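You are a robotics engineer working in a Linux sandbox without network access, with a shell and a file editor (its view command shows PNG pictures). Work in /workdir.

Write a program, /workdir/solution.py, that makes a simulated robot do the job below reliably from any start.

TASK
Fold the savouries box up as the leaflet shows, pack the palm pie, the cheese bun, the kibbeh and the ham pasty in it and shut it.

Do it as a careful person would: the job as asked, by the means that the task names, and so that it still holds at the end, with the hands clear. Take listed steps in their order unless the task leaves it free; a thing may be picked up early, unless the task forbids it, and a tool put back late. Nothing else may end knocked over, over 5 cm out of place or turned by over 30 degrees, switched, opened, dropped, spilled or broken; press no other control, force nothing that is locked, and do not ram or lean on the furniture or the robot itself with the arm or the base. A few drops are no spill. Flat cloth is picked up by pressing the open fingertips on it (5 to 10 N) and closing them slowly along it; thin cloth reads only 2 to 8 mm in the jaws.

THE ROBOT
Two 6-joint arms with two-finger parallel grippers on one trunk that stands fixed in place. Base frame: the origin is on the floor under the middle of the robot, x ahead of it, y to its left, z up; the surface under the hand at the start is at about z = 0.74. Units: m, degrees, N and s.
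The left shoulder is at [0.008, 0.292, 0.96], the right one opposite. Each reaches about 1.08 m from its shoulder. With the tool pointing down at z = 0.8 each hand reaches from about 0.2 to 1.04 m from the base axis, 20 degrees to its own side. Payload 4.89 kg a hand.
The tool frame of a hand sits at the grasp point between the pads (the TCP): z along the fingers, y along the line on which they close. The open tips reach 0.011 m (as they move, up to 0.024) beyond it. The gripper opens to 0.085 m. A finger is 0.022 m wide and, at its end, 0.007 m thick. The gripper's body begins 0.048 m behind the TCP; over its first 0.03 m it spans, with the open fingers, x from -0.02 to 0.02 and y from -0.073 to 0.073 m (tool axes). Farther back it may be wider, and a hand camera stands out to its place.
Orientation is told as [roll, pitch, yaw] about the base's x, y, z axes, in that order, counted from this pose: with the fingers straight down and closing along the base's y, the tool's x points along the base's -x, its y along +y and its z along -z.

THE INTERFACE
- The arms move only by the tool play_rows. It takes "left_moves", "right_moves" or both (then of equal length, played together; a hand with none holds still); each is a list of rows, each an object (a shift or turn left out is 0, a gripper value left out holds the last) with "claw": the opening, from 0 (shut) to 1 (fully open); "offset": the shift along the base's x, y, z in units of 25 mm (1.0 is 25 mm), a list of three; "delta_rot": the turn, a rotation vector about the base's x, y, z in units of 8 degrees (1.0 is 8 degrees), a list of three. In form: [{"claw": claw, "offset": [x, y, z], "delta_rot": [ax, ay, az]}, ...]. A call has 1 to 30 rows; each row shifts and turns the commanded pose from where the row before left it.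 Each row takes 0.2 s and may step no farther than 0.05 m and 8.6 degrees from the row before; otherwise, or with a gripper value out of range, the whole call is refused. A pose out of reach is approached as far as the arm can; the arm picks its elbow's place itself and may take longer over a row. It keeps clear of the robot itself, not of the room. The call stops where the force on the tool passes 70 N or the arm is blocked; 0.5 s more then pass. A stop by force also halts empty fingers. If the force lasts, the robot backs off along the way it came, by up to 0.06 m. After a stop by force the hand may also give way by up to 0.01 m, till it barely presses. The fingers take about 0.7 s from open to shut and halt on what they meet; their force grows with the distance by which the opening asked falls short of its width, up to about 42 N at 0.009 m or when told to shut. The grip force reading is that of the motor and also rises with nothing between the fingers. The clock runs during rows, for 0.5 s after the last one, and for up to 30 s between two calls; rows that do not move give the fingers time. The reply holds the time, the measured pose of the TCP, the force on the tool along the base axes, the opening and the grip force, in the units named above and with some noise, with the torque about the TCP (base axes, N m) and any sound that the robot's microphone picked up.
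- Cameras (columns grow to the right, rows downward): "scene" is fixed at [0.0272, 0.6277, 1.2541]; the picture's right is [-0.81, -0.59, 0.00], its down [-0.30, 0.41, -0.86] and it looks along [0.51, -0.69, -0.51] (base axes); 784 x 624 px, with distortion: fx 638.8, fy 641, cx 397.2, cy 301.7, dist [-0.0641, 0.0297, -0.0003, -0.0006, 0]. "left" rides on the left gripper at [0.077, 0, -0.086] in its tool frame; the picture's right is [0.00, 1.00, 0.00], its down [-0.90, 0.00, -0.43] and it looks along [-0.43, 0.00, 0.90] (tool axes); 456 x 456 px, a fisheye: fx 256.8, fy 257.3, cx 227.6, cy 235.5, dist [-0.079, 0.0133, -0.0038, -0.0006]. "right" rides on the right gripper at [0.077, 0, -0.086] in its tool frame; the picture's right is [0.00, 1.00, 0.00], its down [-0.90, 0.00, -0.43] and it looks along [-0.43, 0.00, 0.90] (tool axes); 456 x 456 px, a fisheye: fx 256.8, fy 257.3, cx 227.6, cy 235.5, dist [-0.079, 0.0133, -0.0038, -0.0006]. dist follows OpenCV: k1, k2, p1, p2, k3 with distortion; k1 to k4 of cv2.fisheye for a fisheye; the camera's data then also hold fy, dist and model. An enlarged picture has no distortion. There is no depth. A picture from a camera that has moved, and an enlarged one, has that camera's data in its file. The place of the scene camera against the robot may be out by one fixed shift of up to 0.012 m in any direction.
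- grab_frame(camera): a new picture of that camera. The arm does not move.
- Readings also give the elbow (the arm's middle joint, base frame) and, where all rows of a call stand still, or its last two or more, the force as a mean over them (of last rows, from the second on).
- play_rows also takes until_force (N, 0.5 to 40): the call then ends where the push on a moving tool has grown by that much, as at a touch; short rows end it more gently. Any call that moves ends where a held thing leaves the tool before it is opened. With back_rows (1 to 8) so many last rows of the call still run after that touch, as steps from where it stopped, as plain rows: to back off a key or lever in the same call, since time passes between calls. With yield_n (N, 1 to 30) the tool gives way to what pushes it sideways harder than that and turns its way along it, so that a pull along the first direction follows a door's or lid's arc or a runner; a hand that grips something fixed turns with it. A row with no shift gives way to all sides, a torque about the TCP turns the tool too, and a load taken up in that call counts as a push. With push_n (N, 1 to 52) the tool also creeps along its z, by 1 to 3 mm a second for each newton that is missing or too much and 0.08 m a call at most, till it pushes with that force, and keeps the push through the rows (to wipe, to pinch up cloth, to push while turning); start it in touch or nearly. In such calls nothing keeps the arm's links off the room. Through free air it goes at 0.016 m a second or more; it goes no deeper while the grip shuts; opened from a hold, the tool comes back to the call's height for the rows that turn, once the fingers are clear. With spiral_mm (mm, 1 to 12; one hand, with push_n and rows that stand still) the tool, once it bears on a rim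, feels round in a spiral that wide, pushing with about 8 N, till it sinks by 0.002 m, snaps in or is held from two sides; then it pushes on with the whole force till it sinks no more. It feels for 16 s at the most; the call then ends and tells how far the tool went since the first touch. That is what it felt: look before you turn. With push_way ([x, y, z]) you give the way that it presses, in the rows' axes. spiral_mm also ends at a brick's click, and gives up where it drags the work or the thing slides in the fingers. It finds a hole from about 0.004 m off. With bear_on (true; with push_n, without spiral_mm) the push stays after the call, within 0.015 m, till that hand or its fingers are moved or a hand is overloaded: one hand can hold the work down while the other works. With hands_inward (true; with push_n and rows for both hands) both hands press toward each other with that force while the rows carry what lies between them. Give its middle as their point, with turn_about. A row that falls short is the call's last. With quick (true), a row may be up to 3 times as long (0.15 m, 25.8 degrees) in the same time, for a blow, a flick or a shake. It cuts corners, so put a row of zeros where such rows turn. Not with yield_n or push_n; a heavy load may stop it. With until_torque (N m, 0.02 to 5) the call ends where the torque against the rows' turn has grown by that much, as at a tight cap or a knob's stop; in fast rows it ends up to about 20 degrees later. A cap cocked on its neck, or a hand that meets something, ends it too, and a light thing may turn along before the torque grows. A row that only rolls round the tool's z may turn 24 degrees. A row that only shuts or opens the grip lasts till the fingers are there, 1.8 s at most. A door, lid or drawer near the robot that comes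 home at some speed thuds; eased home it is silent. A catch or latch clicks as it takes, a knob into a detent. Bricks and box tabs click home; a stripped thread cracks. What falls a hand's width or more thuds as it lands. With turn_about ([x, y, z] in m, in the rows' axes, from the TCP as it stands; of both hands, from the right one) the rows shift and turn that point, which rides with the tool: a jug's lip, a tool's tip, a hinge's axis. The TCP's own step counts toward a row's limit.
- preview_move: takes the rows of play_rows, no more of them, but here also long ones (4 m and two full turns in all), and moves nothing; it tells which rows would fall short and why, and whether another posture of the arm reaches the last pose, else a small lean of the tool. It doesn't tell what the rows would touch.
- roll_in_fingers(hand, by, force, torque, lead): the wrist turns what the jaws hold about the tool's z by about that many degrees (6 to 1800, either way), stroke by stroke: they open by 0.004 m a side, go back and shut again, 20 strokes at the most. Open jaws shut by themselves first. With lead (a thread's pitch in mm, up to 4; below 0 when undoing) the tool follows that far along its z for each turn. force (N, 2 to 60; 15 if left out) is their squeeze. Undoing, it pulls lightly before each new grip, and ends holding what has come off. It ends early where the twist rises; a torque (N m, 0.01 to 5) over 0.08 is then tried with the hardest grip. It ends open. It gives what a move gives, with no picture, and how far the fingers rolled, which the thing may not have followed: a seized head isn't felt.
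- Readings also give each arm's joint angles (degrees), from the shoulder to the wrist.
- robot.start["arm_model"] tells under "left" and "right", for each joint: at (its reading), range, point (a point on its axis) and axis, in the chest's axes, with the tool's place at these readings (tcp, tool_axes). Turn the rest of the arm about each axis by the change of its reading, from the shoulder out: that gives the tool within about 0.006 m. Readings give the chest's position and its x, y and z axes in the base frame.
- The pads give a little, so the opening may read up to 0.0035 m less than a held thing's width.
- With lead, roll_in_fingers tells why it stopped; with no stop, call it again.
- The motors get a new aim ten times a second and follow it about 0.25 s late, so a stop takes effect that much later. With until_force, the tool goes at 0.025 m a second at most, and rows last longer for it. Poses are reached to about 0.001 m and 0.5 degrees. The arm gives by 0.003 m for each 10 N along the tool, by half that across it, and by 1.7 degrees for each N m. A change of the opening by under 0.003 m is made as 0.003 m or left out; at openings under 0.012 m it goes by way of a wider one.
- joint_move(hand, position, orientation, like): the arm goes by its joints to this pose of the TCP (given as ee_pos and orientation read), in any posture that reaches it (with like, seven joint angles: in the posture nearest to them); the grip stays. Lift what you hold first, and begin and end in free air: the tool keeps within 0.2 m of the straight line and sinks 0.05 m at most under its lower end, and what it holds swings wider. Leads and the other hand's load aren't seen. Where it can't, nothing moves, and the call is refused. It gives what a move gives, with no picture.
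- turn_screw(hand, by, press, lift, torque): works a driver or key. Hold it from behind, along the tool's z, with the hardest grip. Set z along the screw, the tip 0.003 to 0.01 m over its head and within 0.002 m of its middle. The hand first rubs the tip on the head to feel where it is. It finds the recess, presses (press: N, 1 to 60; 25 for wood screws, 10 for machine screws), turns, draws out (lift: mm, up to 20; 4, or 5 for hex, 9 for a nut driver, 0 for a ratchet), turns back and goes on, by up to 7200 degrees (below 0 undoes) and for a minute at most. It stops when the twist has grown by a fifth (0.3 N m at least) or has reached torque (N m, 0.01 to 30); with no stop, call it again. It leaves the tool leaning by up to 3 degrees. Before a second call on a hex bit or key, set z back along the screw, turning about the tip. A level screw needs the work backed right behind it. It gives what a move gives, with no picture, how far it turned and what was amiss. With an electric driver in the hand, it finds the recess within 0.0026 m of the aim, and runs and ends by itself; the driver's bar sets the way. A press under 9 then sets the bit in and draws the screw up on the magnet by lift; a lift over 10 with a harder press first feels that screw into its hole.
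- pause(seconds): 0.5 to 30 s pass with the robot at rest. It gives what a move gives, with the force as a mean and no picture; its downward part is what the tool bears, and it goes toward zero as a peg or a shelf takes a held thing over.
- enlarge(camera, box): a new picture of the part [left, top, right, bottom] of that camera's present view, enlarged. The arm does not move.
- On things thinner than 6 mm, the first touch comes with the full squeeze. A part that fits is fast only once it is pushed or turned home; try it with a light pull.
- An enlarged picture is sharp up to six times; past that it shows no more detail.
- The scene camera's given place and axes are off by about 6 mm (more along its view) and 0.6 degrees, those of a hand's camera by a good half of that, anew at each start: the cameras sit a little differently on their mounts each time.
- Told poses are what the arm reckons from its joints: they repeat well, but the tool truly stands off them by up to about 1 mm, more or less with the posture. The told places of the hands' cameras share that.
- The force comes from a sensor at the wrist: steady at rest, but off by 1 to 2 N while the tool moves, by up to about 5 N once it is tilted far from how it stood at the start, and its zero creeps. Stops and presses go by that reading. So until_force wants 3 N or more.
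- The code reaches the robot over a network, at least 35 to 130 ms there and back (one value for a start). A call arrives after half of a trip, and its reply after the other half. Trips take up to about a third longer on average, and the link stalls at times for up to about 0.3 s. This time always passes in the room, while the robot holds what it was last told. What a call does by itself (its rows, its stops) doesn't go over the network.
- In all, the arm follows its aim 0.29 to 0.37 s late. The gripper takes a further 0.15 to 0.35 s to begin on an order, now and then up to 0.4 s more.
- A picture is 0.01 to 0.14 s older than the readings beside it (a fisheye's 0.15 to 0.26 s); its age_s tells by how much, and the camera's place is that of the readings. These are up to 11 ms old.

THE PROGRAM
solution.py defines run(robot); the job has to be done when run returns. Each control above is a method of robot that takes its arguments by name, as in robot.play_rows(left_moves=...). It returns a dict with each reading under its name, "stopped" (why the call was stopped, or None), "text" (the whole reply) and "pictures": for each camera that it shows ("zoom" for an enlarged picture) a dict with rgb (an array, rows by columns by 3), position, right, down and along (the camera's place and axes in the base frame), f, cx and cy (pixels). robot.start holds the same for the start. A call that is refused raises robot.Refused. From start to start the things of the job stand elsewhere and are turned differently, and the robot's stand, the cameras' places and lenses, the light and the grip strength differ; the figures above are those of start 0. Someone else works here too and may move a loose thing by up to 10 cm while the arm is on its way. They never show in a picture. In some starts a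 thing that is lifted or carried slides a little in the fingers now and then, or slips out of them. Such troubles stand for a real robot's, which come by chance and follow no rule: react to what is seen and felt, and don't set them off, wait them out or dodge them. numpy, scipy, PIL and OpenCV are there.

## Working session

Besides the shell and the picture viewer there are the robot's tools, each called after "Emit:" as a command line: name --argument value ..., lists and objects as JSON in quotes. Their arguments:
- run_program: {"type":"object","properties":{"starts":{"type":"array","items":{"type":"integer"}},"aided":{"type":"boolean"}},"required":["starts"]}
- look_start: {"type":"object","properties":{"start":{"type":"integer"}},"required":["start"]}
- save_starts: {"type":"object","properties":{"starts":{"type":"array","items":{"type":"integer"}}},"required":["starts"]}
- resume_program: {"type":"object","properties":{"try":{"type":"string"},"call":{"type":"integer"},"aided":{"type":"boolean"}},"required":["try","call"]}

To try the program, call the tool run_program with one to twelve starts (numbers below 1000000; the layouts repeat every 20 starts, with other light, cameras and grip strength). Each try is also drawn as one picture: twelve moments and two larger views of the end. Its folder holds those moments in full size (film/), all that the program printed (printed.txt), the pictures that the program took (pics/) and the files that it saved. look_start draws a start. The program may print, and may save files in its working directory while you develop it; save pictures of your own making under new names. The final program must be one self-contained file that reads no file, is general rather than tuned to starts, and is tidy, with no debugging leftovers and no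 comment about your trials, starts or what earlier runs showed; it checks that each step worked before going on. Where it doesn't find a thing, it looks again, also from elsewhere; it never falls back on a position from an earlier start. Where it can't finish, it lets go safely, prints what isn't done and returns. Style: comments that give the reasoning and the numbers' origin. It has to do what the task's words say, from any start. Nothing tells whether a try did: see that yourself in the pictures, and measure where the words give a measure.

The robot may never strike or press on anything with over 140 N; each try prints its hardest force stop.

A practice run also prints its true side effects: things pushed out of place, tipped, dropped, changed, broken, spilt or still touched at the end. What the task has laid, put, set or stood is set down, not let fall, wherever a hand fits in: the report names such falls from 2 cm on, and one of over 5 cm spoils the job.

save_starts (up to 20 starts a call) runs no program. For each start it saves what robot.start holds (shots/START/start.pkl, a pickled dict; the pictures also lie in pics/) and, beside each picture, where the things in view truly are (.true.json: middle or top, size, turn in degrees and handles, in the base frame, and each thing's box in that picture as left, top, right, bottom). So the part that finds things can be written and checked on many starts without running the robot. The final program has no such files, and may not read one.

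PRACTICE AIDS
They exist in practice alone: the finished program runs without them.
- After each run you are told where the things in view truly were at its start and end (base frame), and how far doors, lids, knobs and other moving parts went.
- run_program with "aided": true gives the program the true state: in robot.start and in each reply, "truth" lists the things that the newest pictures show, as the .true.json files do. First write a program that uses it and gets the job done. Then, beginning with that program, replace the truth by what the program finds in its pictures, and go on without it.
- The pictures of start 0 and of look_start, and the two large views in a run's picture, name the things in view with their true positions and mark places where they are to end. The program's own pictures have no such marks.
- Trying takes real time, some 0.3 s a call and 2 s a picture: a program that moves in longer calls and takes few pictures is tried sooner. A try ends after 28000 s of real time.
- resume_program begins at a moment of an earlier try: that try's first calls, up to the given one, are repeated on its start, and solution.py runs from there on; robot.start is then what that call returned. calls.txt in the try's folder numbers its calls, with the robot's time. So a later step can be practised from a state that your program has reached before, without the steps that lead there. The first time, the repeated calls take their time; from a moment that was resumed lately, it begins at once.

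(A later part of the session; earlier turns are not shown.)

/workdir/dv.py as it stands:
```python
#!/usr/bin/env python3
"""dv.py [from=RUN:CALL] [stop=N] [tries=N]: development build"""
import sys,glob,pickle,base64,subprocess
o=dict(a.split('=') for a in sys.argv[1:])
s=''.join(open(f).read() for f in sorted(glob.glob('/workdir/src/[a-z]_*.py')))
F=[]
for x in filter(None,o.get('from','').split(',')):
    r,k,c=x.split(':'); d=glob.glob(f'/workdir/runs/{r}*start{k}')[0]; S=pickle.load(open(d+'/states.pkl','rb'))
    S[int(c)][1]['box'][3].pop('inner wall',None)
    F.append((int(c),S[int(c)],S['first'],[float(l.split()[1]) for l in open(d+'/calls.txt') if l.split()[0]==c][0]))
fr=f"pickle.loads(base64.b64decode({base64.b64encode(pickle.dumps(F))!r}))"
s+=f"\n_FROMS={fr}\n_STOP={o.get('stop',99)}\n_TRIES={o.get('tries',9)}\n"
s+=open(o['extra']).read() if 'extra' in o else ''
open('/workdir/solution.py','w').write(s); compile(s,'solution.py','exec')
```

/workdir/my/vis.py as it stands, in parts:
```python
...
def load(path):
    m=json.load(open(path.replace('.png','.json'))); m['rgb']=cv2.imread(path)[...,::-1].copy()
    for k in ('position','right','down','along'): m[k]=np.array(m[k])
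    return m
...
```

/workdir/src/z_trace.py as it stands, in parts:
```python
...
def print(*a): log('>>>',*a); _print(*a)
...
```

```bash
cd /workdir && sed -n 330,600p src/g_job*; cat my/x2.py; cat src/z_trace*
```

```text
            raise Trouble('the lid does not stay shut')

    # ---- packing

    @property
    def packer(self):
        return 'right' if self.room.tray.y < self.box.y else 'left'

    def slot(self, food):
        """A thing's place in the box, mirrored so that the hand's camera points to the robot."""
        x, y, yaw = food.slot
        if cs(self.box.yaw)[0] < 0:
            x, yaw = -x, 180 - yaw
        return Box(*self.box.to_world(vec(x, y, 0))[:2], self.box.yaw + yaw)

    def foot(self, place):
        """Height of what a thing at this place lies on: the tray, the base of the box or the table."""
        if max(abs(self.room.tray.to_box(place.origin))) < Room.TRAY[0]:
            return 4
        return CARD if max(abs(self.box.to_box(place.origin))) < HALF else 0

    def freedom(self, ways, frame, things):
        """The mm that the packing hand has to spare along these waypoints."""
        spare, things = [], frame.to_box(things)
        for way in ways:
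            stretch, twist, _ = arm_posture(self.packer, frame.to_world(way.place), frame.axes @ way.axes)
            over_tray = frame.to_world(hand_corners(way)) + Z * 50  # so only the leaflet counts
            spare += [hand_gap(things, way), self.room.clearance(over_tray).min(),
                      stretch - 160, 165 - abs(twist), frame.to_world(way.place)[0] - 230]
        return min(spare)

    def find(self, food):
        """Look for a savoury over the tray, then over the box, then on either side of the box."""
        tray, box = self.room.tray.origin, self.box.origin
        for middle, height in ((tray, 150), (box, 200), ((tray + box) / 2, OVER_LID),
                               (box - X * 130, OVER_LID), (box + X * 130, OVER_LID)):
            ways = [Way(WORLD.to_box(middle) + vec(15, 0, z), tool(-X), OPEN) for z in (OVER_LID, height)]
            self.arms.move({self.packer: [Way(above=OVER_LID), *ways]}, WORLD)
            view, = self.look(self.packer)
            place = find_food(view, food, CARD, self.room)
            if place:
                return place, view
        raise Trouble(f'the {food.name} is not to be seen')

    def grip_frame(self, food, place, view):
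        """Turn the frame of a savoury so that its -x is the best side for the hand's camera."""
        mask, level = colour_mask(view, *[other.colour for other in FOODS]), CELLS + Z * 17
        taken = np.uint8(view.at(mask, view.project(level)) > 0.5)
        others = level[cv2.morphologyEx(taken, cv2.MORPH_OPEN, np.ones((3, 3))) > 0]
        own = vec(food.length, food.width) / 2 + 6
        others = others[np.sum((place.to_box(others)[:, :2] / own) ** 2, 1) > 1]
        things = np.vstack([others, upright_points(self.box)])
        ways = [tip_at(Z * z, tool(-X), food.width + 12) for z in (12, 50, 100)]

        def worth(frame):
            swing = abs(wrap(frame.yaw - self.slot(food).yaw))
            return min(self.freedom(ways, frame, things), 14) - 0.02 * swing

        turns = range(0, 360, 15 if food.round else 180)
        return max((replace(place, yaw=place.yaw + angle) for angle in turns), key=worth)

    def close_gently(self, food):
        """Close in small steps till the grip holds, with much less than the 7 N that dent."""
        width = food.touch
        for _ in range(14):
            # The gripper makes no change under 3 mm, so each step starts from a little wider.
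            self.arms.move({self.packer: [Way(width=width + 3.5), Way(rows=2),
                                          Way(width=width), Way()]}, WORLD)
            self.arms.settle()  # a running motor reads high
            squeeze = self.arms.squeeze(self.packer)
            if 1.9 <= squeeze <= 5:
                return
            width += 0.6 if squeeze > 5 else -0.6  # the firmest takes 4.7 N a millimetre
        raise Trouble(f'the fingers did not meet the {food.name}')

    def pick(self, food, place, view):
        hand, wide = self.packer, food.width + 12
        for _ in range(4):
            # The last look is from just above it, so that nothing has time to change.
            frame = self.grip_frame(food, place, view)
            ways = [tip_at(Z * z, tool(-X), wide) for z in (self.arms.tip(hand, frame)[2], 60)]
            self.arms.move({hand: ways}, frame)
            view, = self.look(hand)
            place = find_food(view, food, self.foot(frame), self.room)
            if not place:
                place, view = self.find(food)
            elif np.linalg.norm(place.origin - frame.origin) < 6:
                break
        else:
            raise Trouble(f'the {food.name} does not stay in view')
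        twist = 0 if food.round else wrap(2 * (place.yaw - frame.yaw)) / 2
        frame = replace(place, yaw=frame.yaw + twist)
        low = self.foot(frame) + food.grip
        self.arms.move({hand: [tip_at(Z * 45, tool(-X), wide),
                               tip_at(Z * low, tool(-X), wide, step=9)]}, frame)
        self.close_gently(food)
        self.arms.loaded, self.picked = hand, (food, frame)

    def route(self, food, start, goal):
        """Waypoints that carry a savoury low, round the lid if need be, and up over the wall."""
        def through(*corners):
            corners = [self.box.to_box(start.origin), *corners, self.box.to_box(goal.origin)]
            points = np.vstack([np.linspace(a, b, 2 + int(np.linalg.norm(b - a) / 18))
                                for a, b in zip(corners, corners[1:])])
            heights = np.interp(abs(points).max(1), (130, 170), (OVER_WALL, OVER_TRAY))
            yaws = start.yaw - self.box.yaw + np.linspace(0, wrap(goal.yaw - start.yaw), len(points))
            return [tip_at(point + Z * z, tool(turn(Z, yaw) @ -X), food.touch, step=18)
                    for point, z, yaw in zip(points, heights, yaws)]

        routes, things = [through()], upright_points(self.box)
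        for x in (-190, 190):
            routes += [through(vec(x, -30, 0)), through(vec(x, 320, 0), vec(x, -30, 0))]
        return max(routes, key=lambda ways: min(self.freedom(ways, self.box, things), 15) - len(ways) / 9)

    def set_down(self, food, place, slid=0):
        """Lower the held savoury till its foot touches, open the fingers a little and rise."""
        def at(z, step):
            return tip_at(Z * z - X * slid, tool(-X), food.touch, step=step)

        hand, squeeze = self.packer, self.arms.squeeze(self.packer)
        self.arms.move({hand: [at(OVER_WALL, 18), at(38, 12)]}, place)
        if self.arms.squeeze(hand) < 0.5 < squeeze - 0.5:  # the fingers would come down on it
            raise Trouble(f'the {food.name} slipped out')
        low = max(self.foot(place) + food.grip - 1.5, LOWEST_IN_BOX)
        self.arms.move({hand: [at(25, 12), at(low, 5)]}, place)
        self.arms.loaded = None
        self.arms.move({hand: [Way(width=food.width + 5), Way(rows=4), Way(by=Z * 36, step=9), Way(above=140)]}, WORLD)

    def slide_in_grip(self, food):
        """How far the held savoury has slid along the pads. If it is gone, the hand is free."""
        hand = self.packer
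        view = self.see()[1 + HANDS.index(hand)]
        tip, (_, axes) = self.arms.tip(hand, WORLD), self.arms.pose(hand)
        held = find_food(view, food, tip[2] - food.grip, self.room)
        if held and np.linalg.norm((WORLD.to_world(tip) - held.origin)[:2]) < 18:
            return (WORLD.to_world(tip) - held.origin)[:2] @ axes[:2, 0]
        if self.arms.squeeze(hand) < 0.6:
            self.arms.loaded = None
        return 0

    def in_place(self, food, place):
        """The slots are 9 mm apart, but after some tries anywhere near will do."""
        return place and np.linalg.norm(place.origin - self.slot(food).origin) < 9 + 6 * self.attempt

    def pack(self, food):
        if self.arms.loaded:
            self.slide_in_grip(food)
        if not self.arms.loaded:
            self.park(130)
            place, view = self.find(food)
            if self.in_place(food, place):
                return
            self.pick(food, place, view)
            self.arms.move({self.packer: self.route(*self.picked, self.slot(food))}, self.box)
        slid = self.slide_in_grip(food)
        if not self.arms.loaded:
            raise Trouble(f'the {food.name} slipped out')
        self.set_down(food, self.slot(food), slid)
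        view = self.see()[1 + HANDS.index(self.packer)]
        if not self.in_place(food, find_food(view, food, CARD, self.room)):
            raise Trouble(f'the {food.name} does not lie in its place')

    def missing(self):
        """The savouries that are not seen in the box."""
        self.park()
        view = self.see()[1 + HANDS.index(self.hands[FRONT])]
        if self.bend('back wall', 'lid') > 100:  # the lid hides them
            return []
        places = {food: find_food(view, food, CARD, self.room) for food in FOODS}
        return [food for food, place in places.items()
                if not place or max(abs(self.box.to_box(place.origin))) > HALF]

    # ---- the whole

    def steps(self):
        def folding(name, hold, lever, peak, least, dwell=0, borne_to=HALF):
            return Step(name, lambda: self.fold(hold, lever, peak, least, dwell),
                        Needs({hold.end: hold.path(), -hold.end: lever.outline(peak)}, borne_to),
                        {lever.name: least + 5})

        def side(sx, end):
            # Past 145 degrees the ears bear on the base and get bent backward.
            return folding('fold up a side', SIDE_HOLDS[-end], side_lever(sx, end), 156, 60)

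        def ears(hold):
            return Step('turn in two ears', lambda: self.fold_ears(hold),
                        Needs({hold.end: hold.path(), -hold.end: ear_path(-1, -hold.end) + ear_path(1, -hold.end)}),
                        dict.fromkeys([*SIDES, ('ear', -1, -hold.end), ('ear', 1, -hold.end)], 90))

        # The first side has to be folded where the blank lies, so it is the one with most room.
        sx, end = max(((sx, end) for sx in (-1, 1) for end in (FRONT, BACK)),
                      key=lambda choice: min(self.margin(side(*choice).needs), 20) + 4 * choice[1])
        front = Either([front_needs(X), front_needs(-X)])
        lid = Needs({FRONT: BASE_HOLD.path(), BACK: [flap_way(0, 0, 75, OPEN), *lid_path(), *back_wall_path()]})
        shut = Needs({FRONT: [front_way(-110, 45, 30), front_way(-70, 53, 0), *park(FRONT, 130)],
                      BACK: straddle_path() + [straddle_way(86)]})
        # Wings and flap are creased while the lid still lies flat and can be held down. The wings
        # must stay past upright to enter the sides. The flap must stay well short of it: its
        # spring against the inner wall is what keeps the lid shut.
        return [side(sx, end), side(-sx, BACK), ears(SIDE_HOLDS[FRONT]), ears(BACK_HOLD),
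                Step('lock the front wall', self.lock_front, front, LOCKED),
                *[folding('crease a wing', LID_HOLD, wing_lever(sx), 176, 96, 12, 260) for sx in (-1, 1)],
                folding('crease the flap', LID_HOLD, FLAP_LEVER, 100, 36, 0, 280),
                Step('raise the lid', self.raise_lid, lid, RAISED),
                *[Step(f'pack the {food.name}', lambda food=food: self.pack(food), shut) for food in FOODS],
                Step('shut the lid', self.shut, shut, SHUT)]

    def work(self, steps):
        """Do the steps in order, taking each off the list when it is done."""
        while steps:
            for self.attempt in range(4):
                try:
                    if self.attempt:
                        self.back_off()
                        self.park()
                        self.see(steps[0].bends, likely=False)
                    self.make_room([step.needs for step in steps])
                    steps[0].do()
                    break
                except Trouble as trouble:
                    print(f'{steps[0].name}: {trouble}')
            else:
                return
            steps.pop(0)

    def give_up(self):
        """Put back what is in the hand and leave the hands clear."""
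        try:
            if self.arms.loaded:
                self.set_down(*self.picked)
            self.back_off()
        except Trouble as trouble:
            print(f'The hands may not be clear: {trouble}')


def run(robot):
    job = Job(robot)
    try:
        job.survey()
    except Trouble as trouble:
        print(f'Nothing is done: {trouble}')
        return
    steps = job.steps()
    job.work(steps)
    if steps:
        job.give_up()
        print('Not done: ' + ', '.join(step.name for step in steps))
    else:
        print('The box is folded, packed and shut.')
def run(robot):
    rng=np.random.default_rng(1); arms=Arms(robot); out=[]
    for h in HANDS: print(h,arm_posture(h,*arms.pose(h))[2][[2,4,6,9,10]], robot.start[h+'_elbow'])
    arms.move({h:[Way(vec(500,300*s,300),tool(-X),0)] for h,s in SIDE.items()},WORLD)
    def pairs():
        c=X*rng.choice([-1,1]); sx=rng.choice([-1,1]); pick=lambda W:(lambda V:V[rng.integers(len(V))])([w for w in W if w.place is not None])
        return {'seat':(roll_path(c)[-2],pick(seat_path(c))),'seat2':(roll_path(c)[-2],seat_way(c,60)),'roll':(pick(roll_path(c)),brace_path()[-2]),'top':(pick(crease_top_path(c)),BACK_HOLD.at(0)),
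          'nudge':(pick(nudge_path(sx)),BACK_HOLD.at(0)),'sideB':(SIDE_HOLDS[FRONT].at(0),pick(side_lever(sx,BACK).outline(156))),'sideF':(pick(side_lever(sx,FRONT).outline(156)),SIDE_HOLDS[BACK].at(0)),
          'earB':(SIDE_HOLDS[FRONT].at(0),pick(ear_path(sx,1))),'earF':(pick(ear_path(sx,-1)),BACK_HOLD.at(0)),'wing':(LID_HOLD.at(0),pick(wing_lever(sx).outline(176))),
          'flap':(LID_HOLD.at(0),pick(FLAP_LEVER.outline(100))),'lid':(BASE_HOLD.at(0),pick(lid_path()+back_wall_path())),'shut':(front_way(-45,61,10),straddle_way(86,5))}
    while len(out)<420:
        box=Box(rng.uniform(380,620),rng.uniform(-100,420),rng.uniform(-60,60)+180*(rng.random()<.3)); H=hands_for(box.yaw)
        P=pairs(); name=rng.choice(list(P)); W=dict(zip((FRONT,BACK),P[name])); A={}; ok=True
        for e,w in W.items():
            st,tw,A[e]=arm_posture(H[e],box.to_world(w.place),box.axes@w.axes); ok&=175<st<790 and abs(tw)<168 and box.to_world(w.place)[0]>240
        D=np.linalg.norm(A[FRONT][:,None]-A[BACK][None],axis=-1); D[:2,:2]=999
        if not ok or not 60<D.min()<150: continue
        moves={}
        for e,w in W.items():
            h=H[e]; path=arms.path(h,[replace(w,place=w.place+vec(0,0,20)+box.axes.T@vec(0,110*SIDE[h],0),rows=1,step=999),],box)
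            path=[path[len(path)//3],path[2*len(path)//3],path[-1],(box.to_world(w.place),box.axes@w.axes,w.width)]
            p,a=arms.aims[h]; rows=moves[h+'_moves']=[]
            for q,b,wd in path:
                rows.append({'offset':list((q-p)/25),'delta_rot':list(np.degrees(Rotation.from_matrix(b@a.T).as_rotvec())/8),'claw':min(1,w.width/85.3)}); p,a=q,b
        try: t=robot.preview_move(**moves)['text']
        except robot.Refused as r: t='REFUSED '+str(r)
        out.append((name,(box.x,box.y,box.yaw),D,t,{e:(w.place,w.axes,w.width) for e,w in W.items()}))
    pickle.dump(out,open('prev.pkl','wb'))


# ---- development only
import pickle, base64, sys, time, traceback
from scipy.spatial import cKDTree
np.set_printoptions(precision=1,suppress=True,linewidth=200)
_L=open('log.txt','w')
def log(*a): _L.write(' '.join(str(x) for x in a)+'\n'); _L.flush()
_print=print
def print(*a): log('>>>',*a); _print(*a)
_N={'front wall':'front wall','wall top':'wall top','inner wall':'inner wall','back wall':'back wall','lid':'lid','flap':'lid flap'}
for _sx,_n in ((-1,'left'),(1,'right')):
    _N['side',_sx]=_n+' side'; _N['wing',_sx]=_n+' lid wing'; _N['ear',_sx,-1]=_n+' front ear'; _N['ear',_sx,1]=_n+' back ear'
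_ab=lambda n:''.join(w[0] for w in n.split()).upper() if ' ' in n else n
_f=lambda v,n=1:'('+' '.join(f'{x:.{n}f}' for x in v)+')'
def _cloud(w):
    t=tip_depth(w); h=w/2; P=[]
    def box(x0,x1,y0,y1,z0,z1):
        g=np.meshgrid(*[np.linspace(a,b,2+int((b-a)/12)) for a,b in ((x0,x1),(y0,y1),(z0,z1))]); P.append(np.stack([a.ravel() for a in g],1))
    for b in [(-55,-30,-15,15,-128,-85),(66,100,-15,15,-122,-86),(38,66,-8,8,-132,-108),(-20,20,-42,42,-100,-52)]: box(*b)
    for s in (1,-1):
        n=len(P); box(-11,11,h,h+7,t-38,t); box(-8,8,h+7,h+14,t-42,t-6); box(-14,14,h,h+32,t-58,t-44)
        e=63+w*0.15
        for f in np.linspace(0,1,6): P.append(np.array([[x,(h+32)*(1-f)+e*f,(t-52)*(1-f)+(-72-w*0.3)*f] for x in (-12,12)]))
        for q in P[n:]: q[:,1]*=s
    a,z=np.meshgrid(np.arange(0,6.28,0.4),np.arange(-290,-99,20)); P.append(np.stack([39*np.cos(a).ravel(),39*np.sin(a).ravel(),z.ravel()],1))
    return np.vstack(P)
class _Spy:
    def __init__(s,robot): s._r=robot; s.T={}; s.fresh=set(); s.calls=_FROM[0] if _FROM else 0; s.shown={}; s.Refused=robot.Refused; s.start=robot.start; s.clock=0; s.note(robot.start)
    def note(s,r):
        s.fresh=set(); s.clock=r.get('clock',s.clock)
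        for t in r.get('truth') or []:
            n=t['name'].replace('savouries box ',''); s.T[n]=t; s.fresh.add(n)
    def __getattr__(s,n):
        f=getattr(s._r,n)
        def call(**k):
            s.calls+=1; r=f(**k); s.note(r)
            if n in('play_rows','pause'):
                for l in r['text'].split('\n'):
                    if not l.startswith(('clock','left_','right_','chest','left joints allow','right joints allow','stops so far')) and 'changed by as much' not in l and l.strip() and n!='pause' or 'heard' in l: log('   !',s.calls,l[:170])
            return r
        return call
    def truebox(s):
        PIV={'right side':(81.6,0),'left side':(-81.6,0),'front wall':(0,-81.6),'back wall':(0,81.6)}
        FLAT={'lid':(0,134.8),'lid flap':(0,288),'right lid wing':(77,211.6),'left lid wing':(-77,211.6),'inner wall':(0,-141.5)}
        if 'savouries box' not in s.T: return None
        b=s.T['savouries box']; A=[(0,0)]; P=[b['centre'][:2]]
        for n,q in PIV.items():
            if n in s.fresh: A.append(q); P.append(s.T[n]['pivot'][:2])
        for n,q in FLAT.items():
            if n in s.fresh and s.T[n]['pivot'][2]<0.7425: A.append(q); P.append(s.T[n]['pivot'][:2])
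        A=np.array(A,float)@[1,1j]; P=np.array(P)@[1000,1000j]
        r=np.vdot(A-A.mean(),P-P.mean())+3000*np.exp(1j*np.radians(b['yaw'])); r/=abs(r); c=P.mean()-r*A.mean()
        return Box(c.real,c.imag,np.degrees(np.angle(r)),{k:(s.T[n]['now']+s.T['inner wall']['now'])/2 if k=='wall top' and 'inner wall' in s.T else s.T[n]['now'] for k,n in _N.items() if n in s.T and k!='inner wall'})
    def angles(s):
        return ' '.join(f"{_ab(n)}={t['now']:.0f}" for n,t in sorted(s.T.items()) if 'now' in t and n in s.fresh and abs(t['now']-s.shown.get(n,0))>1.9 and not s.shown.update({n:t['now']}))
_J=[]
def _where():
    out=[]; f=sys._getframe(2)
    while f and f.f_code.co_name not in('work','_work','run'):
        if f.f_code.co_name not in('move','_move','<lambda>','_see','do','_do'): out.append(f'{f.f_code.co_name}:{f.f_lineno}' if not out else f.f_code.co_name)
        f=f.f_back
    return '<'.join(out[:2])
_amove=Arms.move
def _move(s,ways,frame,**k):
    job=_J[0]; spy=s.robot; tag=_where()
    P={h:s.path(h,ways.get(h) or [Way()],frame) for h in HANDS}; n=max(map(len,P.values())); worst=(99,0)
    for i in range(0,n,2):
        Q=[P[h][min(i,len(P[h])-1)] for h in HANDS]
        if np.linalg.norm(Q[0][0]-Q[1][0])<300:
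            C=[_cloud(s.opening(h) if q[2] is None else q[2])@q[1].T+q[0] for h,q in zip(HANDS,Q)]
            worst=min(worst,(cKDTree(C[0]).query(C[1],distance_upper_bound=30)[0].min(),i))
    try: return _amove(s,ways,frame,**k)
    finally:
        b=job.box or WORLD; t=spy.truebox(); o=''
        for h in HANDS:
            F=s.force(h,b)
            if h in ways or np.linalg.norm(F)>6: o+=f" {h[0].upper()}"+_f(s.tip(h,b),0)+(f"F"+_f(F,0) if np.linalg.norm(F)>3 else '')+f"w{s.opening(h):.0f}"+(f"g{s.squeeze(h):.1f}" if s.squeeze(h)>0.4 else '')
        if t and job.box:
            d=b.to_box(t.origin)
            if max(abs(d[0]),abs(d[1]),abs(wrap(t.yaw-b.yaw))*2)>2: o+=' |box'+_f([d[0],d[1],wrap(t.yaw-b.yaw)])
            if spy.T['savouries box']['tilt']: o+=f" tilt {spy.T['savouries box']['tilt']}"
        log(f"#{spy.calls} {spy.clock:.0f}s {tag}{o}",spy.angles(),f'HANDS {worst[0]:.0f}@{worst[1]}/{n}' if worst[0]<14 else '')
Arms.move=_move
_fit=fit_box; _F=[]
def fit_box(box,views,*a,**k):
    fit=_fit(box,views,*a,**k); _F.append((fit,share_on_bare(fit.box,views[1:]))); return fit
_jsee=Job.see; _SEEN=[]
def _see(s,*a,**k):
    del _F[:]; t0=time.process_time(); before=s.box; ok=False
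    try: r=_jsee(s,*a,**k); ok=True; return r
    finally:
        t=s.robot.truebox(); o=''
        if t:
            d=t.to_box(s.box.origin); o='err'+_f([d[0],d[1],wrap(s.box.yaw-t.yaw)])+' '+' '.join(f"{_ab(_N[n])}={s.bend(n):.0f}/{v:.0f}" for n,v in t.bend.items() if abs(s.bend(n)-v)>3.5 and n not in s.firm)
        else: o=_f([s.box.x,s.box.y,s.box.yaw])+' '+' '.join(f"{_ab(_N[n])}={v:.0f}" for n,v in s.box.bend.items() if abs(before.bend.get(n,0)-v)>3)
        log(f"  see#{s.robot.calls}",'' if ok else 'FAILED',' '.join(f"[e{f.edges} d{max(f.doubt['x'],f.doubt['y']):.1f} b{b:.3f}]" for f,b in _F[1::2]),o,f'{time.process_time()-t0:.1f}s',s.robot.angles())
        _SEEN.append(dict(call=s.robot.calls,before=_plain(before),args=a,after=_plain(s.box),true=_plain(t),firm=set(s.firm),mounts=s.mounts,room=_room(s.room)))
        pickle.dump(_SEEN,open('seen.pkl','wb'))
Job.see=_see
_ff=find_food
def find_food(view,food,foot,*a,**k):
    p=_ff(view,food,foot,*a,**k); spy=_J[0].robot; t=spy.T.get(food.name); o=''
    if p and t: o='err'+_f([*(p.origin[:2]-np.array(t['centre'][:2])*1000),0 if food.round else wrap(2*(p.yaw-t['yaw']))/2])
    if t: o+=' true in box'+_f(_J[0].box.to_box(np.array(t['centre'])*1000),0)+f" tilt {t['tilt']}"
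    log(f"  food#{spy.calls}",food.name,f'foot {foot}',_f([p.x,p.y,p.yaw],0) if p else None,o); return p
_plain=lambda b:b and (b.x,b.y,b.yaw,dict(b.bend))
_room=lambda r:(r.edges,_plain(r.tray),_plain(r.leaflet))
def _state(j): return dict(box=_plain(j.box),hands=j.hands,firm=set(j.firm),holding=j.holding and _HOLDS.index(j.holding),mounts=j.mounts,room=_room(j.room),aims=dict(j.arms.aims),widths=dict(j.arms.widths))
def _restore(j,d):
    j.box=Box(*d['box']); j.hands=d['hands']; j.firm=set(d['firm']); j.holding=None if d['holding'] is None else _HOLDS[d['holding']]; j.mounts=d['mounts']
    j.room.edges=d['room'][0]; j.room.tray=Box(*d['room'][1]); j.room.leaflet=Box(*d['room'][2]); j.arms.aims=dict(d['aims']); j.arms.widths=dict(d['widths'])
_STATES={}; _HOLDS=[*SIDE_HOLDS.values(),BACK_HOLD,LID_HOLD,BASE_HOLD]
_jinit=Job.__init__
def _init(s,robot): _jinit(s,robot); _J[:]=[s]
Job.__init__=_init
_jsurvey=Job.survey
def _survey(s):
    if _FROM: _restore(s,_FROM[2])
    else: _jsurvey(s)
    _STATES['first']=_state(s); t=s.robot.truebox()
    log('survey',_f([s.box.x,s.box.y,s.box.yaw]),s.hands,'err'+_f([*t.to_box(s.box.origin)[:2],wrap(s.box.yaw-t.yaw)]) if t else '')
Job.survey=_survey
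_jwork=Job.work
def _work(s,steps):
    total=len(steps)
    for i,st in enumerate(steps):
        def _do(i=i,do=st.do,name=st.name):
            if i==_STOP: log('STOP'); raise SystemExit

            do(); _STATES[s.robot.calls]=(i+1,_state(s)); pickle.dump(_STATES,open('states.pkl','wb'))
            log(f'== DONE {i} {name} at call {s.robot.calls}, {s.robot.clock:.0f}s')
        st.do=_do
    if _FROM: _restore(s,_FROM[1][1]); del steps[:_FROM[1][0]]
    _jwork(s,steps)
Job.work=_work
_jback=Job.back_off
def _back(s):
    _jback(s)
    if s.attempt>=_TRIES: log('GIVE UP'); raise SystemExit
Job.back_off=_back
_bp=best_place
def best_place(room,box,needs):
    t0=time.process_time(); g=_bp(room,box,needs); m=[round(n.margin(room,g,vec(g.x,g.y,g.yaw)[None])[0]) for n in needs[:-4]]; log('  plan',_f([box.x,box.y,box.yaw],0),'->',_f([g.x,g.y,g.yaw],0),m,f'{time.process_time()-t0:.1f}s'); return g
_run=run
def run(robot):
    global _FROM
    c=robot.start['clock']; _FROM=min(_FROMS,key=lambda f:abs(f[3]-c)) if c>1 else None
    try: _run(_Spy(robot))
    except SystemExit: pass
    except Exception: log(traceback.format_exc()); raise
```

```bash
cd /workdir && sed -i 's/^    arms.move({h:\[Way(vec(500/    _amove(arms,{h:[Way(vec(500/' my/x2.py && ./dv.py extra=my/x2.py && cat src/c_vision*
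```

```text
# ----------------------------------------------------------------------------------------------
# Seeing: the white card is told from the teal table by colour, and the model is laid on its edges.
# ----------------------------------------------------------------------------------------------

TEAL_STEP = 0.48  # log of (green + blue) / red is this much higher on the table than on the card
MOUNT_ERROR = {'scene': (6, 0.6), 'left': (4, 0.4), 'right': (4, 0.4)}  # from the task


class View:
    """A picture, its camera, and the correction of that camera's mount (shift and turn)."""

    def __init__(self, camera, picture, mount):
        self.camera, self.picture, self.mount = camera, picture, mount
        self.place = np.array(picture['position']) * 1000
        self.axes = np.stack([picture[k] for k in ('right', 'down', 'along')], 1)
        self.rgb = np.asarray(picture['rgb'], np.float32)
        red, cyan = self.rgb[..., 0] + 10, self.rgb[..., 1:].mean(2) + 10
        ratio, light = np.log(cyan / red), self.rgb.mean(2)
        # The table fills much of any picture, so it gives the colour cast and the exposure.
        table = (ratio > 0.15) & (light > 50)
        if table.sum() < 500:
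            table = light > 50
        level = np.percentile(ratio[table], 70)
        self.light = light / np.median(light[table])  # table 1, card 1.6, the hands under 0.5
        self.teal = (ratio - level) / TEAL_STEP + 1  # table 1, card 0, food and floor below
        blue = cv2.blur(np.log((self.rgb[..., 2] + 10) / (self.rgb[..., 1] + 10)), (3, 3))
        self.blue = blue - np.median(blue[table & (self.teal > 0.8)])  # the arms' caps are at 0.2
        self.bare = (self.teal > 0.68) & (self.light > 0.5) & (abs(self.blue) < 0.1)
        self.card = (abs(self.teal) < 0.45) & (self.light > 0.7)
        # Linear in the pixel values, and zero on card in any shade: blur leaves its edges in place.
        self.tint = cyan - red * np.exp(level - TEAL_STEP)
        # Change of shade and of colour from pixel to pixel, by columns and by rows, off the hands.
        shades = cv2.GaussianBlur(np.float32(np.dstack([np.log(self.light + 0.1), ratio])), (0, 0), 0.8)
        off_hands = cv2.dilate(cv2.morphologyEx(np.uint8(self.light < 0.45), cv2.MORPH_OPEN, np.ones((5, 5))), np.ones((9, 9))) == 0
        self.slopes = np.dstack(np.gradient(shades, axis=(1, 0))) * off_hands[..., None]

    def project(self, points, mount=None):
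        """Pixels of world points; those behind the lens or beyond its field fall off the picture."""
        mount = self.mount if mount is None else mount
        tilt = Rotation.from_rotvec(np.radians(mount[3:])).as_matrix()
        x, y, z = np.moveaxis(((points - self.place) @ self.axes - mount[:3]) @ tilt, -1, 0)
        k, off = self.picture['dist'], np.hypot(x, y) + 1e-9
        angle = np.minimum(np.arctan2(off, z), 1.2)
        if self.picture['model'] == 'fisheye':
            scale = angle * np.polyval([*k[3::-1], 1], angle ** 2) / off
            u, v = x * scale, y * scale
        else:
            u, v = x / off * np.tan(angle), y / off * np.tan(angle)
            r2 = np.minimum(u * u + v * v, 1.5)
            scale = np.polyval([k[4], k[1], k[0], 1], r2)
            u, v = (u * scale + 2 * k[2] * u * v + k[3] * (r2 + 2 * u * u),
                    v * scale + 2 * k[3] * u * v + k[2] * (r2 + 2 * v * v))
        p = self.picture
        return np.stack([p['f'] * u + p['cx'], p['fy'] * v + p['cy']], -1)

    def at(self, image, pixels):
        pixels = np.asarray(pixels, np.float32)
        return cv2.remap(image.astype(np.float32), pixels[..., 0], pixels[..., 1], cv2.INTER_LINEAR)

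    def cover(self, rings):
        """Mask of the pixels covered by flat polygons."""
        mask = np.zeros(self.light.shape, np.uint8)
        pixels = np.int32(np.round(self.project(np.vstack(rings)) * 8))
        for ring in np.split(pixels, np.cumsum([len(r) for r in rings])[:-1]):
            cv2.fillPoly(mask, [ring], 1, shift=3)
        return mask


def find_edges(view, box, reach):
    """Pair points on the model's silhouette with card-to-table edges up to `reach` pixels off.

    Gives the points (panel numbers and flat coordinates), the edges' pixels and their normals.
    """
    frames, found = box.frames(), []
    for number, name in enumerate(PANELS):
        axes, shift = frames[name]
        points, normals = RIMS[name]
        eye = (view.place - shift) @ axes
        for z, face in ((0, -Z), (CARD, Z)):
            # An edge is on a panel's silhouette if just one of the two faces it joins is seen.
            sight = eye - points - Z * z
            keep = (sight @ face > 0) != (np.sum(sight * normals, 1) > 0)
            flat, normal = points[keep] + Z * z, normals[keep]
            near = np.stack([flat, flat + np.cross(Z, normal), flat + normal + face], 1)
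            found.append((np.full(len(flat), number), flat, near @ axes.T + shift))
    numbers, flat, near = map(np.concatenate, zip(*found))
    pixel, along, outward = np.moveaxis(view.project(near), 1, 0)
    normal = (along - pixel)[:, ::-1] * (1, -1)
    normal *= np.sign(np.sum(normal * (outward - pixel), 1))[:, None]
    normal /= np.linalg.norm(normal, axis=1, keepdims=True) + 1e-9

    def profile(image, steps):
        return view.at(image, pixel[:, None] + normal[:, None] * steps[:, None])

    clear = profile(view.cover(box.faces()), vec(2, 3, 4.5)).max(1) < 0.5
    steps = np.arange(-reach - 3, reach + 3.1, 0.5)
    tint, teal, light = (profile(image, steps) for image in (view.tint, view.teal, view.light))
    inside, outside = slice(0, -12), slice(12, None)  # three pixels to either side of each place
    is_edge = ((teal[:, outside] > 0.65) & (teal[:, outside] - teal[:, inside] > 0.4)
               & (teal[:, inside] > -0.5) & (np.minimum(light[:, inside], light[:, outside]) > 0.5))
    rise = (tint[:, 8:-4] - tint[:, 4:-8]) * is_edge * (1 - 0.3 * abs(steps[6:-6]) / reach)
    best = rise.argmax(1)
    window = np.take_along_axis(tint, best[:, None] + np.arange(13), 1)
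    low, high = window[:, :2].mean(1), window[:, -2:].mean(1)
    share = np.clip((window - low[:, None]) / np.maximum(high - low, 1)[:, None], 0, 1)
    offset = steps[best + 6] + (0.5 - share).sum(1) * 0.5
    good = clear & (rise.max(1) > 8) & (best > 0) & (best < rise.shape[1] - 1)
    return numbers[good], flat[good], (pixel + normal * offset[:, None])[good], normal[good]


@dataclass
class Fit:
    box: Box
    edges: int  # how many edge points agree with it
    doubt: dict  # standard error of 'x', 'y', 'yaw' and of each crease that was left free


def fit_box(box, views, loose=(), slack=3, calibrate=False, reaches=(10, 5, 3, 2)):
    """Move the model, and bend its `loose` creases, till its silhouette lies on the edges seen.

    With `calibrate` the cameras' mounts are corrected along with it: a blank of known size, seen
    with the hand turned several ways, fixes all six errors of a mount.
    """
    mounts = {view.camera: view.mount for view in views} if calibrate else {}
    names = ['x', 'y', 'yaw', *loose]
    start = vec(box.x, box.y, box.yaw, *(box.bend.get(n, 0) for n in loose), *np.zeros(6 * len(mounts)))
    spread = vec(30, 30, 10, *[slack] * len(loose), *np.repeat([MOUNT_ERROR[c] for c in mounts], 3))
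    values = vec(*start[:len(names)], *np.ravel(list(mounts.values())))

    def unpack(v):
        return (Box(*v[:3], {**box.bend, **dict(zip(loose, v[3:]))}),
                dict(zip(mounts, v[len(names):].reshape(-1, 6))))

    def misses(v, edges):
        model, trial = unpack(v)
        frames = model.frames()
        axes, shifts = (np.array([frames[name][i] for name in PANELS]) for i in (0, 1))
        return np.concatenate([
            np.sum(normal * (view.project(np.einsum('nij,nj->ni', axes[n], flat) + shifts[n],
                                          trial.get(view.camera)) - pixel), 1)
            for view, (n, flat, pixel, normal) in zip(views, edges)])

    for reach in reaches:
        edges = [find_edges(view, unpack(values)[0], reach) for view in views]
        miss = misses(values, edges)
        slopes = np.stack([misses(values + step, edges) - miss for step in np.eye(len(values)) * 0.01], 1) * 100
        change = np.zeros(len(values))
        for _ in range(6):
            # Wrong pairs fade out. Neighbours share their errors, so each counts as 1.5 px.
            weight = 1 / (1 + ((miss + slopes @ change) / (reach / 3)) ** 2) ** 2 / 1.5 ** 2
            normal = slopes.T * weight @ slopes + np.diag(spread ** -2.0)
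            change = -np.linalg.solve(normal, slopes.T @ (weight * miss) + (values - start) / spread ** 2)
        values += change
        for camera, mount in unpack(values)[1].items():
            mounts[camera][:] = mount
    doubt = dict(zip(names, np.sqrt(np.diag(np.linalg.inv(normal)))))
    return Fit(unpack(values)[0], int(np.sum(abs(miss + slopes @ change) < 1)), doubt)


# A map of the table in cells of 4 mm, over all that the arms reach. Rows run along y.
CELL, CORNER = 4.0, vec(0, -800)
CELLS = np.stack([*np.meshgrid(np.arange(0, 1200, CELL), np.arange(-800, 1000, CELL)),
                  np.full((450, 300), TABLE)], -1)


def table_map(views):
    """For each cell, how many views show bare table there and how many something like card."""
    counts = np.zeros((2, *CELLS.shape[:2]), np.float32)
    for view in views:
        pixels = view.project(CELLS)
        counts += [view.at(mask, pixels) > 0.6 for mask in (view.bare, view.card)]
    return counts


def match_shape(evidence, rings, yaws):
    """Where a flat shape best covers +1 on the map and has -1 round it: score (1 at best), x, y, yaw."""
    size = int(max(np.linalg.norm(ring[:, :2], axis=1).max() for ring in rings) / CELL) + 6
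    padded = cv2.copyMakeBorder(np.float32(evidence), *[size] * 4, cv2.BORDER_CONSTANT)
    best = (-1, 0, 0, 0)
    for yaw in yaws:
        shape = np.zeros((2 * size + 1,) * 2, np.uint8)
        for ring in rings:
            corners = ring[:, :2] @ turn(Z, yaw)[:2, :2].T / CELL + size
            cv2.fillPoly(shape, [np.int32(np.round(corners))], 1)
        kernel = np.ones((9, 9), np.uint8)
        within, around = shape - cv2.erode(shape, kernel), cv2.dilate(shape, kernel) - shape
        pattern = 0.15 * shape / shape.sum() + 0.35 * within / within.sum() - 0.5 * around / around.sum()
        _, score, _, cell = cv2.minMaxLoc(cv2.matchTemplate(padded, np.float32(pattern), cv2.TM_CCORR))
        best = max(best, (score, *(CORNER + vec(*cell) * CELL), yaw))
    return best


def outline_evidence(view, rims, settled):
    """How well a picture shows each of many outlines (from Box.rims), in mm of clear edge.

    A raised panel often stands before other card or the floor. Its brown cut edge and its shade
    still show, so any kind of edge counts, but little where the `settled` panels account for it.
    """
    explained = np.zeros(view.light.shape, np.uint8)
    dashes = np.stack([settled[0] + (settled[1] - settled[0]) * mm for mm in (-2.5, 2.5)], 1)
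    cv2.polylines(explained, np.int32(np.round(view.project(dashes))), False, 1, 4)
    pixel, along = np.moveaxis(view.project(rims), 1, 0)
    length = np.linalg.norm(along - pixel, axis=-1) + 1e-9
    way = (along - pixel) / length[..., None]
    slopes = view.at(view.slopes, pixel).reshape(*length.shape, 2, 2)
    across, lengthwise = (np.linalg.norm(np.einsum('...i,...ij->...j', w, slopes), axis=-1)
                          for w in (way[..., ::-1] * (1, -1), way))
    edge = np.clip((across - lengthwise) / 0.06, 0, 1)
    evidence = edge * (1 - 0.7 * view.at(explained, pixel)) - (1 - edge) * view.at(view.bare, pixel)
    return np.sum(evidence * np.minimum(length, 1), 1) * 2.5


def sweep_creases(box, aims, views):
    """Bend creases, from the base outward, to where their panels' outlines show best.

    None stays much past the bend that was aimed at. A narrow wall is easily mistaken, so four
    guesses are kept for the next panel to decide.
    """
    unknown, guesses = [name for name in PANELS if name in aims], [(0, box)]
    while unknown:
        name = unknown.pop(0)
        angles = np.arange(-4, aims[name] + 35, 1.5)
        riders, adrift = [name], set(unknown)
        for other, panel in PANELS.items():
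            if panel.parent in adrift:
                adrift.add(other)
            elif panel.parent in riders and other not in adrift:
                riders.append(other)
        further = []
        for score, guess in guesses:
            rims = np.array([guess.bent({name: angle}).rims(riders) for angle in angles])
            settled = guess.rims([other for other in PANELS if other not in (*riders, *adrift)])
            worth = score + sum(outline_evidence(view, rims, settled) for view in views)
            # Where little is seen, the expected bend stands.
            worth -= 1.2 * np.minimum(abs(angles - box.bend.get(name, 0)), 40)
            peaks = np.flatnonzero(worth == maximum_filter1d(worth, 7))
            further += [(worth[i], guess.bent({name: angles[i]})) for i in peaks]
        guesses = sorted(further, key=lambda entry: -entry[0])[:4 if adrift else 1]
    return guesses[0][1]


def share_on_bare(box, views):
    """The share of the model that lies where the pictures show bare table: near 0 if it is right."""
    inside = [view.bare[cv2.erode(view.cover(box.faces()), np.ones((5, 5), np.uint8)) > 0] for view in views]
    return np.concatenate(inside + [[True]]).mean()


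def search_box(box, view):
    """Find the box anywhere on the table, from the shape that it hides as seen from one camera."""
    cast = [box.to_box(view.place + (ring - view.place) * (view.place[2] - TABLE) / (view.place[2] - ring[:, 2:]))
            for ring in box.faces()]
    bare, card = table_map([view])
    return Box(*match_shape(card - bare, cast, box.yaw + np.arange(-60, 61, 4))[1:], box.bend)


def oblong(half_x, half_y):
    return vec(half_x, half_y) * [(1, 1), (-1, 1), (-1, -1), (1, -1)]


class Room:
    """What limits the work: the table's edges, the tray, and the leaflet leaning on its stand."""
    TRAY = 90, 90, 36  # half sizes, and the height with the food on it
    LEAFLET = 96.5, 210, 265  # its board rises from the edge at -x and leans back 1 in 2

    def __init__(self):
        self.edges = self.tray = self.leaflet = None

    def update(self, views, box):
        """Whatever these views do not show well stays where it was last seen."""
        taken = np.zeros(CELLS.shape[:2], np.uint8)
        for ring in box.faces():
            cv2.fillPoly(taken, [np.int32((ring[:, :2] - CORNER) / CELL)], 1)
        if self.edges is None:
            # The table is the hull of the bare patch round the box, as the hands see it from above.
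            bare = np.uint8(table_map([v for v in views if v.camera in HANDS])[0] > 0)
            bare = cv2.morphologyEx(bare, cv2.MORPH_OPEN, np.ones((3, 3), np.uint8))
            labels = cv2.connectedComponents(bare | cv2.dilate(taken, np.ones((7, 7), np.uint8)))[1]
            self.edges = ConvexHull(CELLS[(labels == labels[taken > 0][0]) & (bare > 0)][:, :2]).equations
        # A cell that any view shows bare is free, whatever hides it from the others.
        bare, card = table_map(views)
        evidence = np.where(bare + taken > 0, -1, np.sign(card)) * (self.on_table(CELLS) > 0)
        score, *pose = match_shape(evidence, [oblong(*self.TRAY[:2])], range(-45, 45, 3))
        if score > 0.6:
            self.tray = Box(*pose)
        score, *pose = match_shape(evidence, [oblong(*self.LEAFLET[:2])], range(-90, 90, 2))
        if score > 0.3:  # it may reach over the table's far edge
            self.leaflet = Box(*pose)
            if self.leaflet.to_box(box.origin)[0] > 0:
                self.leaflet.yaw += 180

    def on_table(self, points):
        """How far inside the table's edges points are."""
        return -np.max(points[..., :2] @ self.edges[:, :2].T + self.edges[:, 2], -1)

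    def clearance(self, points):
        """How far points are from the tray and the leaflet."""
        x, y, z = np.moveaxis(self.tray.to_box(points), -1, 0)
        tray = np.maximum(np.maximum(abs(x), abs(y)) - self.TRAY[0], z - self.TRAY[2])
        x, y, z = np.moveaxis(self.leaflet.to_box(points), -1, 0)
        deep, wide, high = self.LEAFLET
        return np.minimum(tray, np.max([z / 2 - x - deep, x - deep, abs(y) - wide, z - high], 0))


# Typical (teal, blue) of things in the pictures. Brightness is left out: the hands cast shadows.
# The second orange is the gloss on the pie.
COLOURS = (('table', 1, 0), ('grey', 0, 0), ('orange', -1.4, -0.8), ('orange', -1.05, -0.55),
           ('yellow', -0.57, -0.39), ('brown', -1.06, -0.28))


@dataclass(frozen=True)
class Food:
    name: str
    colour: str
    length: float
    width: float
    waist: float  # the height above its foot at which it is widest
    touch: float  # the opening at which the pads begin to press it
    grip: float  # height of the fingertips above its foot: below its widest, or it slips out
    slot: tuple  # x, y and the way of its long axis in the box

    @property
    def round(self):
        return self.length < self.width + 5


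# The slots leave 9 mm between the things, the opened fingers and the room that wings and flap take.
FOODS = (Food('palm pie', 'orange', 54, 53, 21, 50.5, 7.5, (27, -23, 47)),
         Food('cheese bun', 'yellow', 45, 45, 14, 42.5, 7.5, (25, 35, 75)),
         Food('kibbeh', 'brown', 62, 33, 14, 33.3, 7.5, (-33, -32, 52)),
         Food('ham pasty', 'orange', 62, 37, 10, 37.5, 3.3, (-32, 30, 51)))


def colour_mask(view, *colours):
    nearest = np.argmin([np.hypot(view.teal - teal, 1.5 * (view.blue - blue))
                         for _, teal, blue in COLOURS], 0)
    return np.array([name in colours for name, _, _ in COLOURS])[nearest]


def find_food(view, food, foot, room):
    """Where a thing whose foot is at this height lies, with x along its length; None if unseen."""
    mask, level = colour_mask(view, food.colour), Z * (foot + food.waist)
    evidence = (2 * view.at(mask, view.project(CELLS + level)) - 1) * (room.on_table(CELLS) > 0)
    half = vec(food.length, food.width) / 2
    outline = np.stack(cs(np.arange(0, 360, 15)), 1) * half
    grid = np.stack([*np.mgrid[-42:43, -42:43], np.zeros((85, 85))], -1)
    within = np.sum((grid[..., :2] / (half + 7)) ** 2, -1) < 1
    for _ in range(2):
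        score, *pose = match_shape(evidence, [outline], [0] if food.round else range(0, 180, 15))
        if score < 0.55:
            break
        place = Box(*pose)
        for _ in range(3):
            points = place.to_world(grid) + level
            points = points[within & (view.at(mask, view.project(points)) > 0.5)][:, :2]
            spreads, axes = np.linalg.eigh(np.cov(points.T))
            place = Box(*points.mean(0), np.degrees(np.arctan2(axes[1, 1], axes[0, 1])))
        # An ellipse is four standard deviations across. Its width tells the pasty from the pie.
        if abs(4 * np.sqrt(spreads[0]) - food.width) < 8:
            return place
        evidence[np.linalg.norm(CELLS - place.origin, axis=-1) < 30] = -1
    return None
```

Emit:
run_program --starts '[2]' --aided true

```text
start 2: the program ran to its end; ended at 98 s after 421 calls; force stops 0; side effects: none; picture: runs/055_start2/film.png
truly, at the start (base frame, m): savouries box middle [0.436, 0.221, 0.741], turned -7.0 degrees; palm pie middle [0.511, -0.176, 0.758], turned 117.0 degrees; savouries box inside top [0.436, 0.223, 0.743], turned -7.0 degrees; cheese bun middle [0.474, -0.101, 0.758], turned 117.0 degrees; kibbeh middle [0.436, -0.214, 0.758], turned -163.0 degrees; ham pasty middle [0.399, -0.139, 0.755], turned -143.0 degrees; savouries box leaflet middle [0.743, 0.182, 0.873], turned -92.0 degrees; savouries box right front ear middle [0.531, 0.101, 0.741], turned to -0.0 degrees (shut 90.0, open 0.0); savouries box right side middle [0.544, 0.208, 0.741], turned to -0.0 degrees (shut 90.0, open 0.0); small baking tray middle [0.455, -0.157, 0.744], turned 117.0 degrees; savouries box front wall middle [0.423, 0.113, 0.741], turned to -0.0 degrees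 (shut 90.0, open 0.0); savouries box wall top middle [0.42, 0.084, 0.741], turned to -0.0 degrees (shut 90.0, open 0.0); savouries box right back ear middle [0.556, 0.315, 0.741], turned to 0.0 degrees (shut 90.0, open 0.0); savouries box inner wall middle [0.416, 0.055, 0.741], turned to -0.0 degrees (shut 90.0, open 0.0); savouries box back wall middle [0.449, 0.328, 0.741], turned to -0.0 degrees (shut 90.0, open 0.0); savouries box left front ear middle [0.316, 0.127, 0.741], turned to -0.0 degrees (shut 90.0, open 0.0)
truly, at the end (base frame, m): savouries box middle [0.436, 0.221, 0.741], turned -7.0 degrees; palm pie middle [0.511, -0.176, 0.758], turned 117.0 degrees; savouries box inside top [0.436, 0.223, 0.743], turned -7.0 degrees; cheese bun middle [0.474, -0.101, 0.758], turned 117.0 degrees; kibbeh middle [0.436, -0.214, 0.758], turned -163.0 degrees; ham pasty middle [0.399, -0.139, 0.755], turned -143.0 degrees; savouries box back wall middle [0.449, 0.328, 0.741], turned to -0.0 degrees (shut 90.0, open 0.0); savouries box right back ear middle [0.556, 0.315, 0.741], turned to 0.0 degrees (shut 90.0, open 0.0); savouries box right side middle [0.544, 0.208, 0.741], turned to -0.0 degrees (shut 90.0, open 0.0); savouries box right lid wing middle [0.558, 0.422, 0.741], turned to 0.0 degrees (shut 90.0, open 0.0); savouries box lid middle [0.461, 0.431, 0.741], turned to 0.0 degrees (shut 90.0, open 0.0); small baking tray middle [0.455, -0.157, 0.744], turned 117.0 degrees; savouries box left back ear middle [0.342, 0.341, 0.741], turned to 0.0 degrees (shut 90.0, open 0.0); savouries box leaflet middle [0.743, 0.182, 0.873], turned -92.0 degrees; savouries box left side middle [0.329, 0.234, 0.741], turned to -0.0 degrees (shut 90.0, open 0.0);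 savouries box left lid wing middle [0.365, 0.446, 0.741], turned to 0.0 degrees (shut 90.0, open 0.0)
truly, parts that move: savouries box right front ear turns from 90 (shut) to 0 (open) degrees: -0 at the start, -0 to -0 on the way, -0 at the end; savouries box right side turns from 90 (shut) to 0 (open) degrees: -0 at the start, -0 to -0 on the way, -0 at the end; savouries box front wall turns from 90 (shut) to 0 (open) degrees: -0 at the start, -0 to -0 on the way, -0 at the end; savouries box wall top turns from 90 (shut) to 0 (open) degrees: -0 at the start, -0 to -0 on the way, -0 at the end; savouries box right back ear turns from 90 (shut) to 0 (open) degrees: 0 at the start, 0 to 0 on the way, 0 at the end; savouries box inner wall turns from 90 (shut) to 0 (open) degrees: -0 at the start, -0 to -0 on the way, -0 at the end; savouries box back wall turns from 90 (shut) to 0 (open) degrees: -0 at the start, -0 to -0 on the way, -0 at the end; savouries box left front ear turns from 90 (shut) to 0 (open) degrees: -0 at the start, -0 to -0 on the way, -0 at the end
left [[ 581.4  142.8 1261.7]
 [ 484.8  168.5 1261.7]
 [ 519.2  298.  1261.7]
 [ 156.   394.5 1373.2]
 [ 122.3  267.9 1373.2]] [0.154, 0.3881, 1.373]
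right [[ 581.6 -300.3 1230.4]
 [ 481.6 -297.5 1230.4]
 [ 478.  -431.5 1230.4]
 [ 116.3 -421.5 1381.3]
 [ 119.9 -290.6 1381.3]] [0.1172, -0.4149, 1.3809]
```

```bash
cd /workdir && cat > my/t13.py <<'E'
import pickle,numpy as np,re,collections
out=pickle.load(open('runs/055_start2/prev.pkl','rb'))
c=collections.Counter(re.sub(r'[-\d.]+','#',o[3])[:260] for o in out)
for k,v in c.most_common(12): print(v,repr(k))
E
python3 my/t13.py
```

```text
356 'every row is in reach'
31 'left hand would fall short: row # (row #: the arm would meet the other arm; short by # m and # degrees; another posture of the arm reaches the last pose)\nright hand would fall short: row # (row #: the arm would meet the other arm; short by # m and # degrees; a'
6 'left hand would fall short: row # (row #: the arm would meet the other arm; short by # m and # degrees; another posture of the arm reaches the last pose)'
5 'left hand would fall short: row # (row #: joint # at its end (# is at the shoulder); short by # m and # degrees; another posture of the arm reaches the last pose)'
5 'left hand would fall short: row # (row #: the arm would meet the other arm; short by # m and # degrees; another posture of the arm reaches the last pose)\nright hand would fall short: row # (row #: the arm would meet the other arm; short by # m and # degrees; n'
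4 'right hand would fall short: row # (row #: the arm would meet the other arm; short by # m and # degrees; another posture of the arm reaches the last pose)'
3 "left hand would fall short: row #, # (row #: the arm would meet the robot's body; short by # m and # degrees; another posture of the arm reaches the last pose)"
3 'left hand would fall short: row # (row #: the arm would meet the other arm; short by # m and # degrees; another posture of the arm reaches the last pose)\nright hand would fall short: row #, # (row #: joint # at its end (# is at the shoulder); short by # m and '
3 'left hand would fall short: row #, # (row #: joint # at its end (# is at the shoulder); short by # m and # degrees; another posture of the arm reaches the last pose)'
1 'left hand would fall short: row # (row #: the arm would meet the other arm; short by # m and # degrees; another posture of the arm reaches the last pose)\nright hand would fall short: row #, # (row #: the arm would meet the other arm; short by # m and # degrees'
1 'left hand would fall short: row # (row #: joint # at its end (# is at the shoulder); short by # m and # degrees; another posture of the arm reaches the last pose)\nright hand would fall short: row # (row #: the arm would meet the other arm; short by # m and # d'
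1 "left hand would fall short: row # (row #: the arm would meet the robot's body; short by # m and # degrees; another posture of the arm reaches the last pose)"
```

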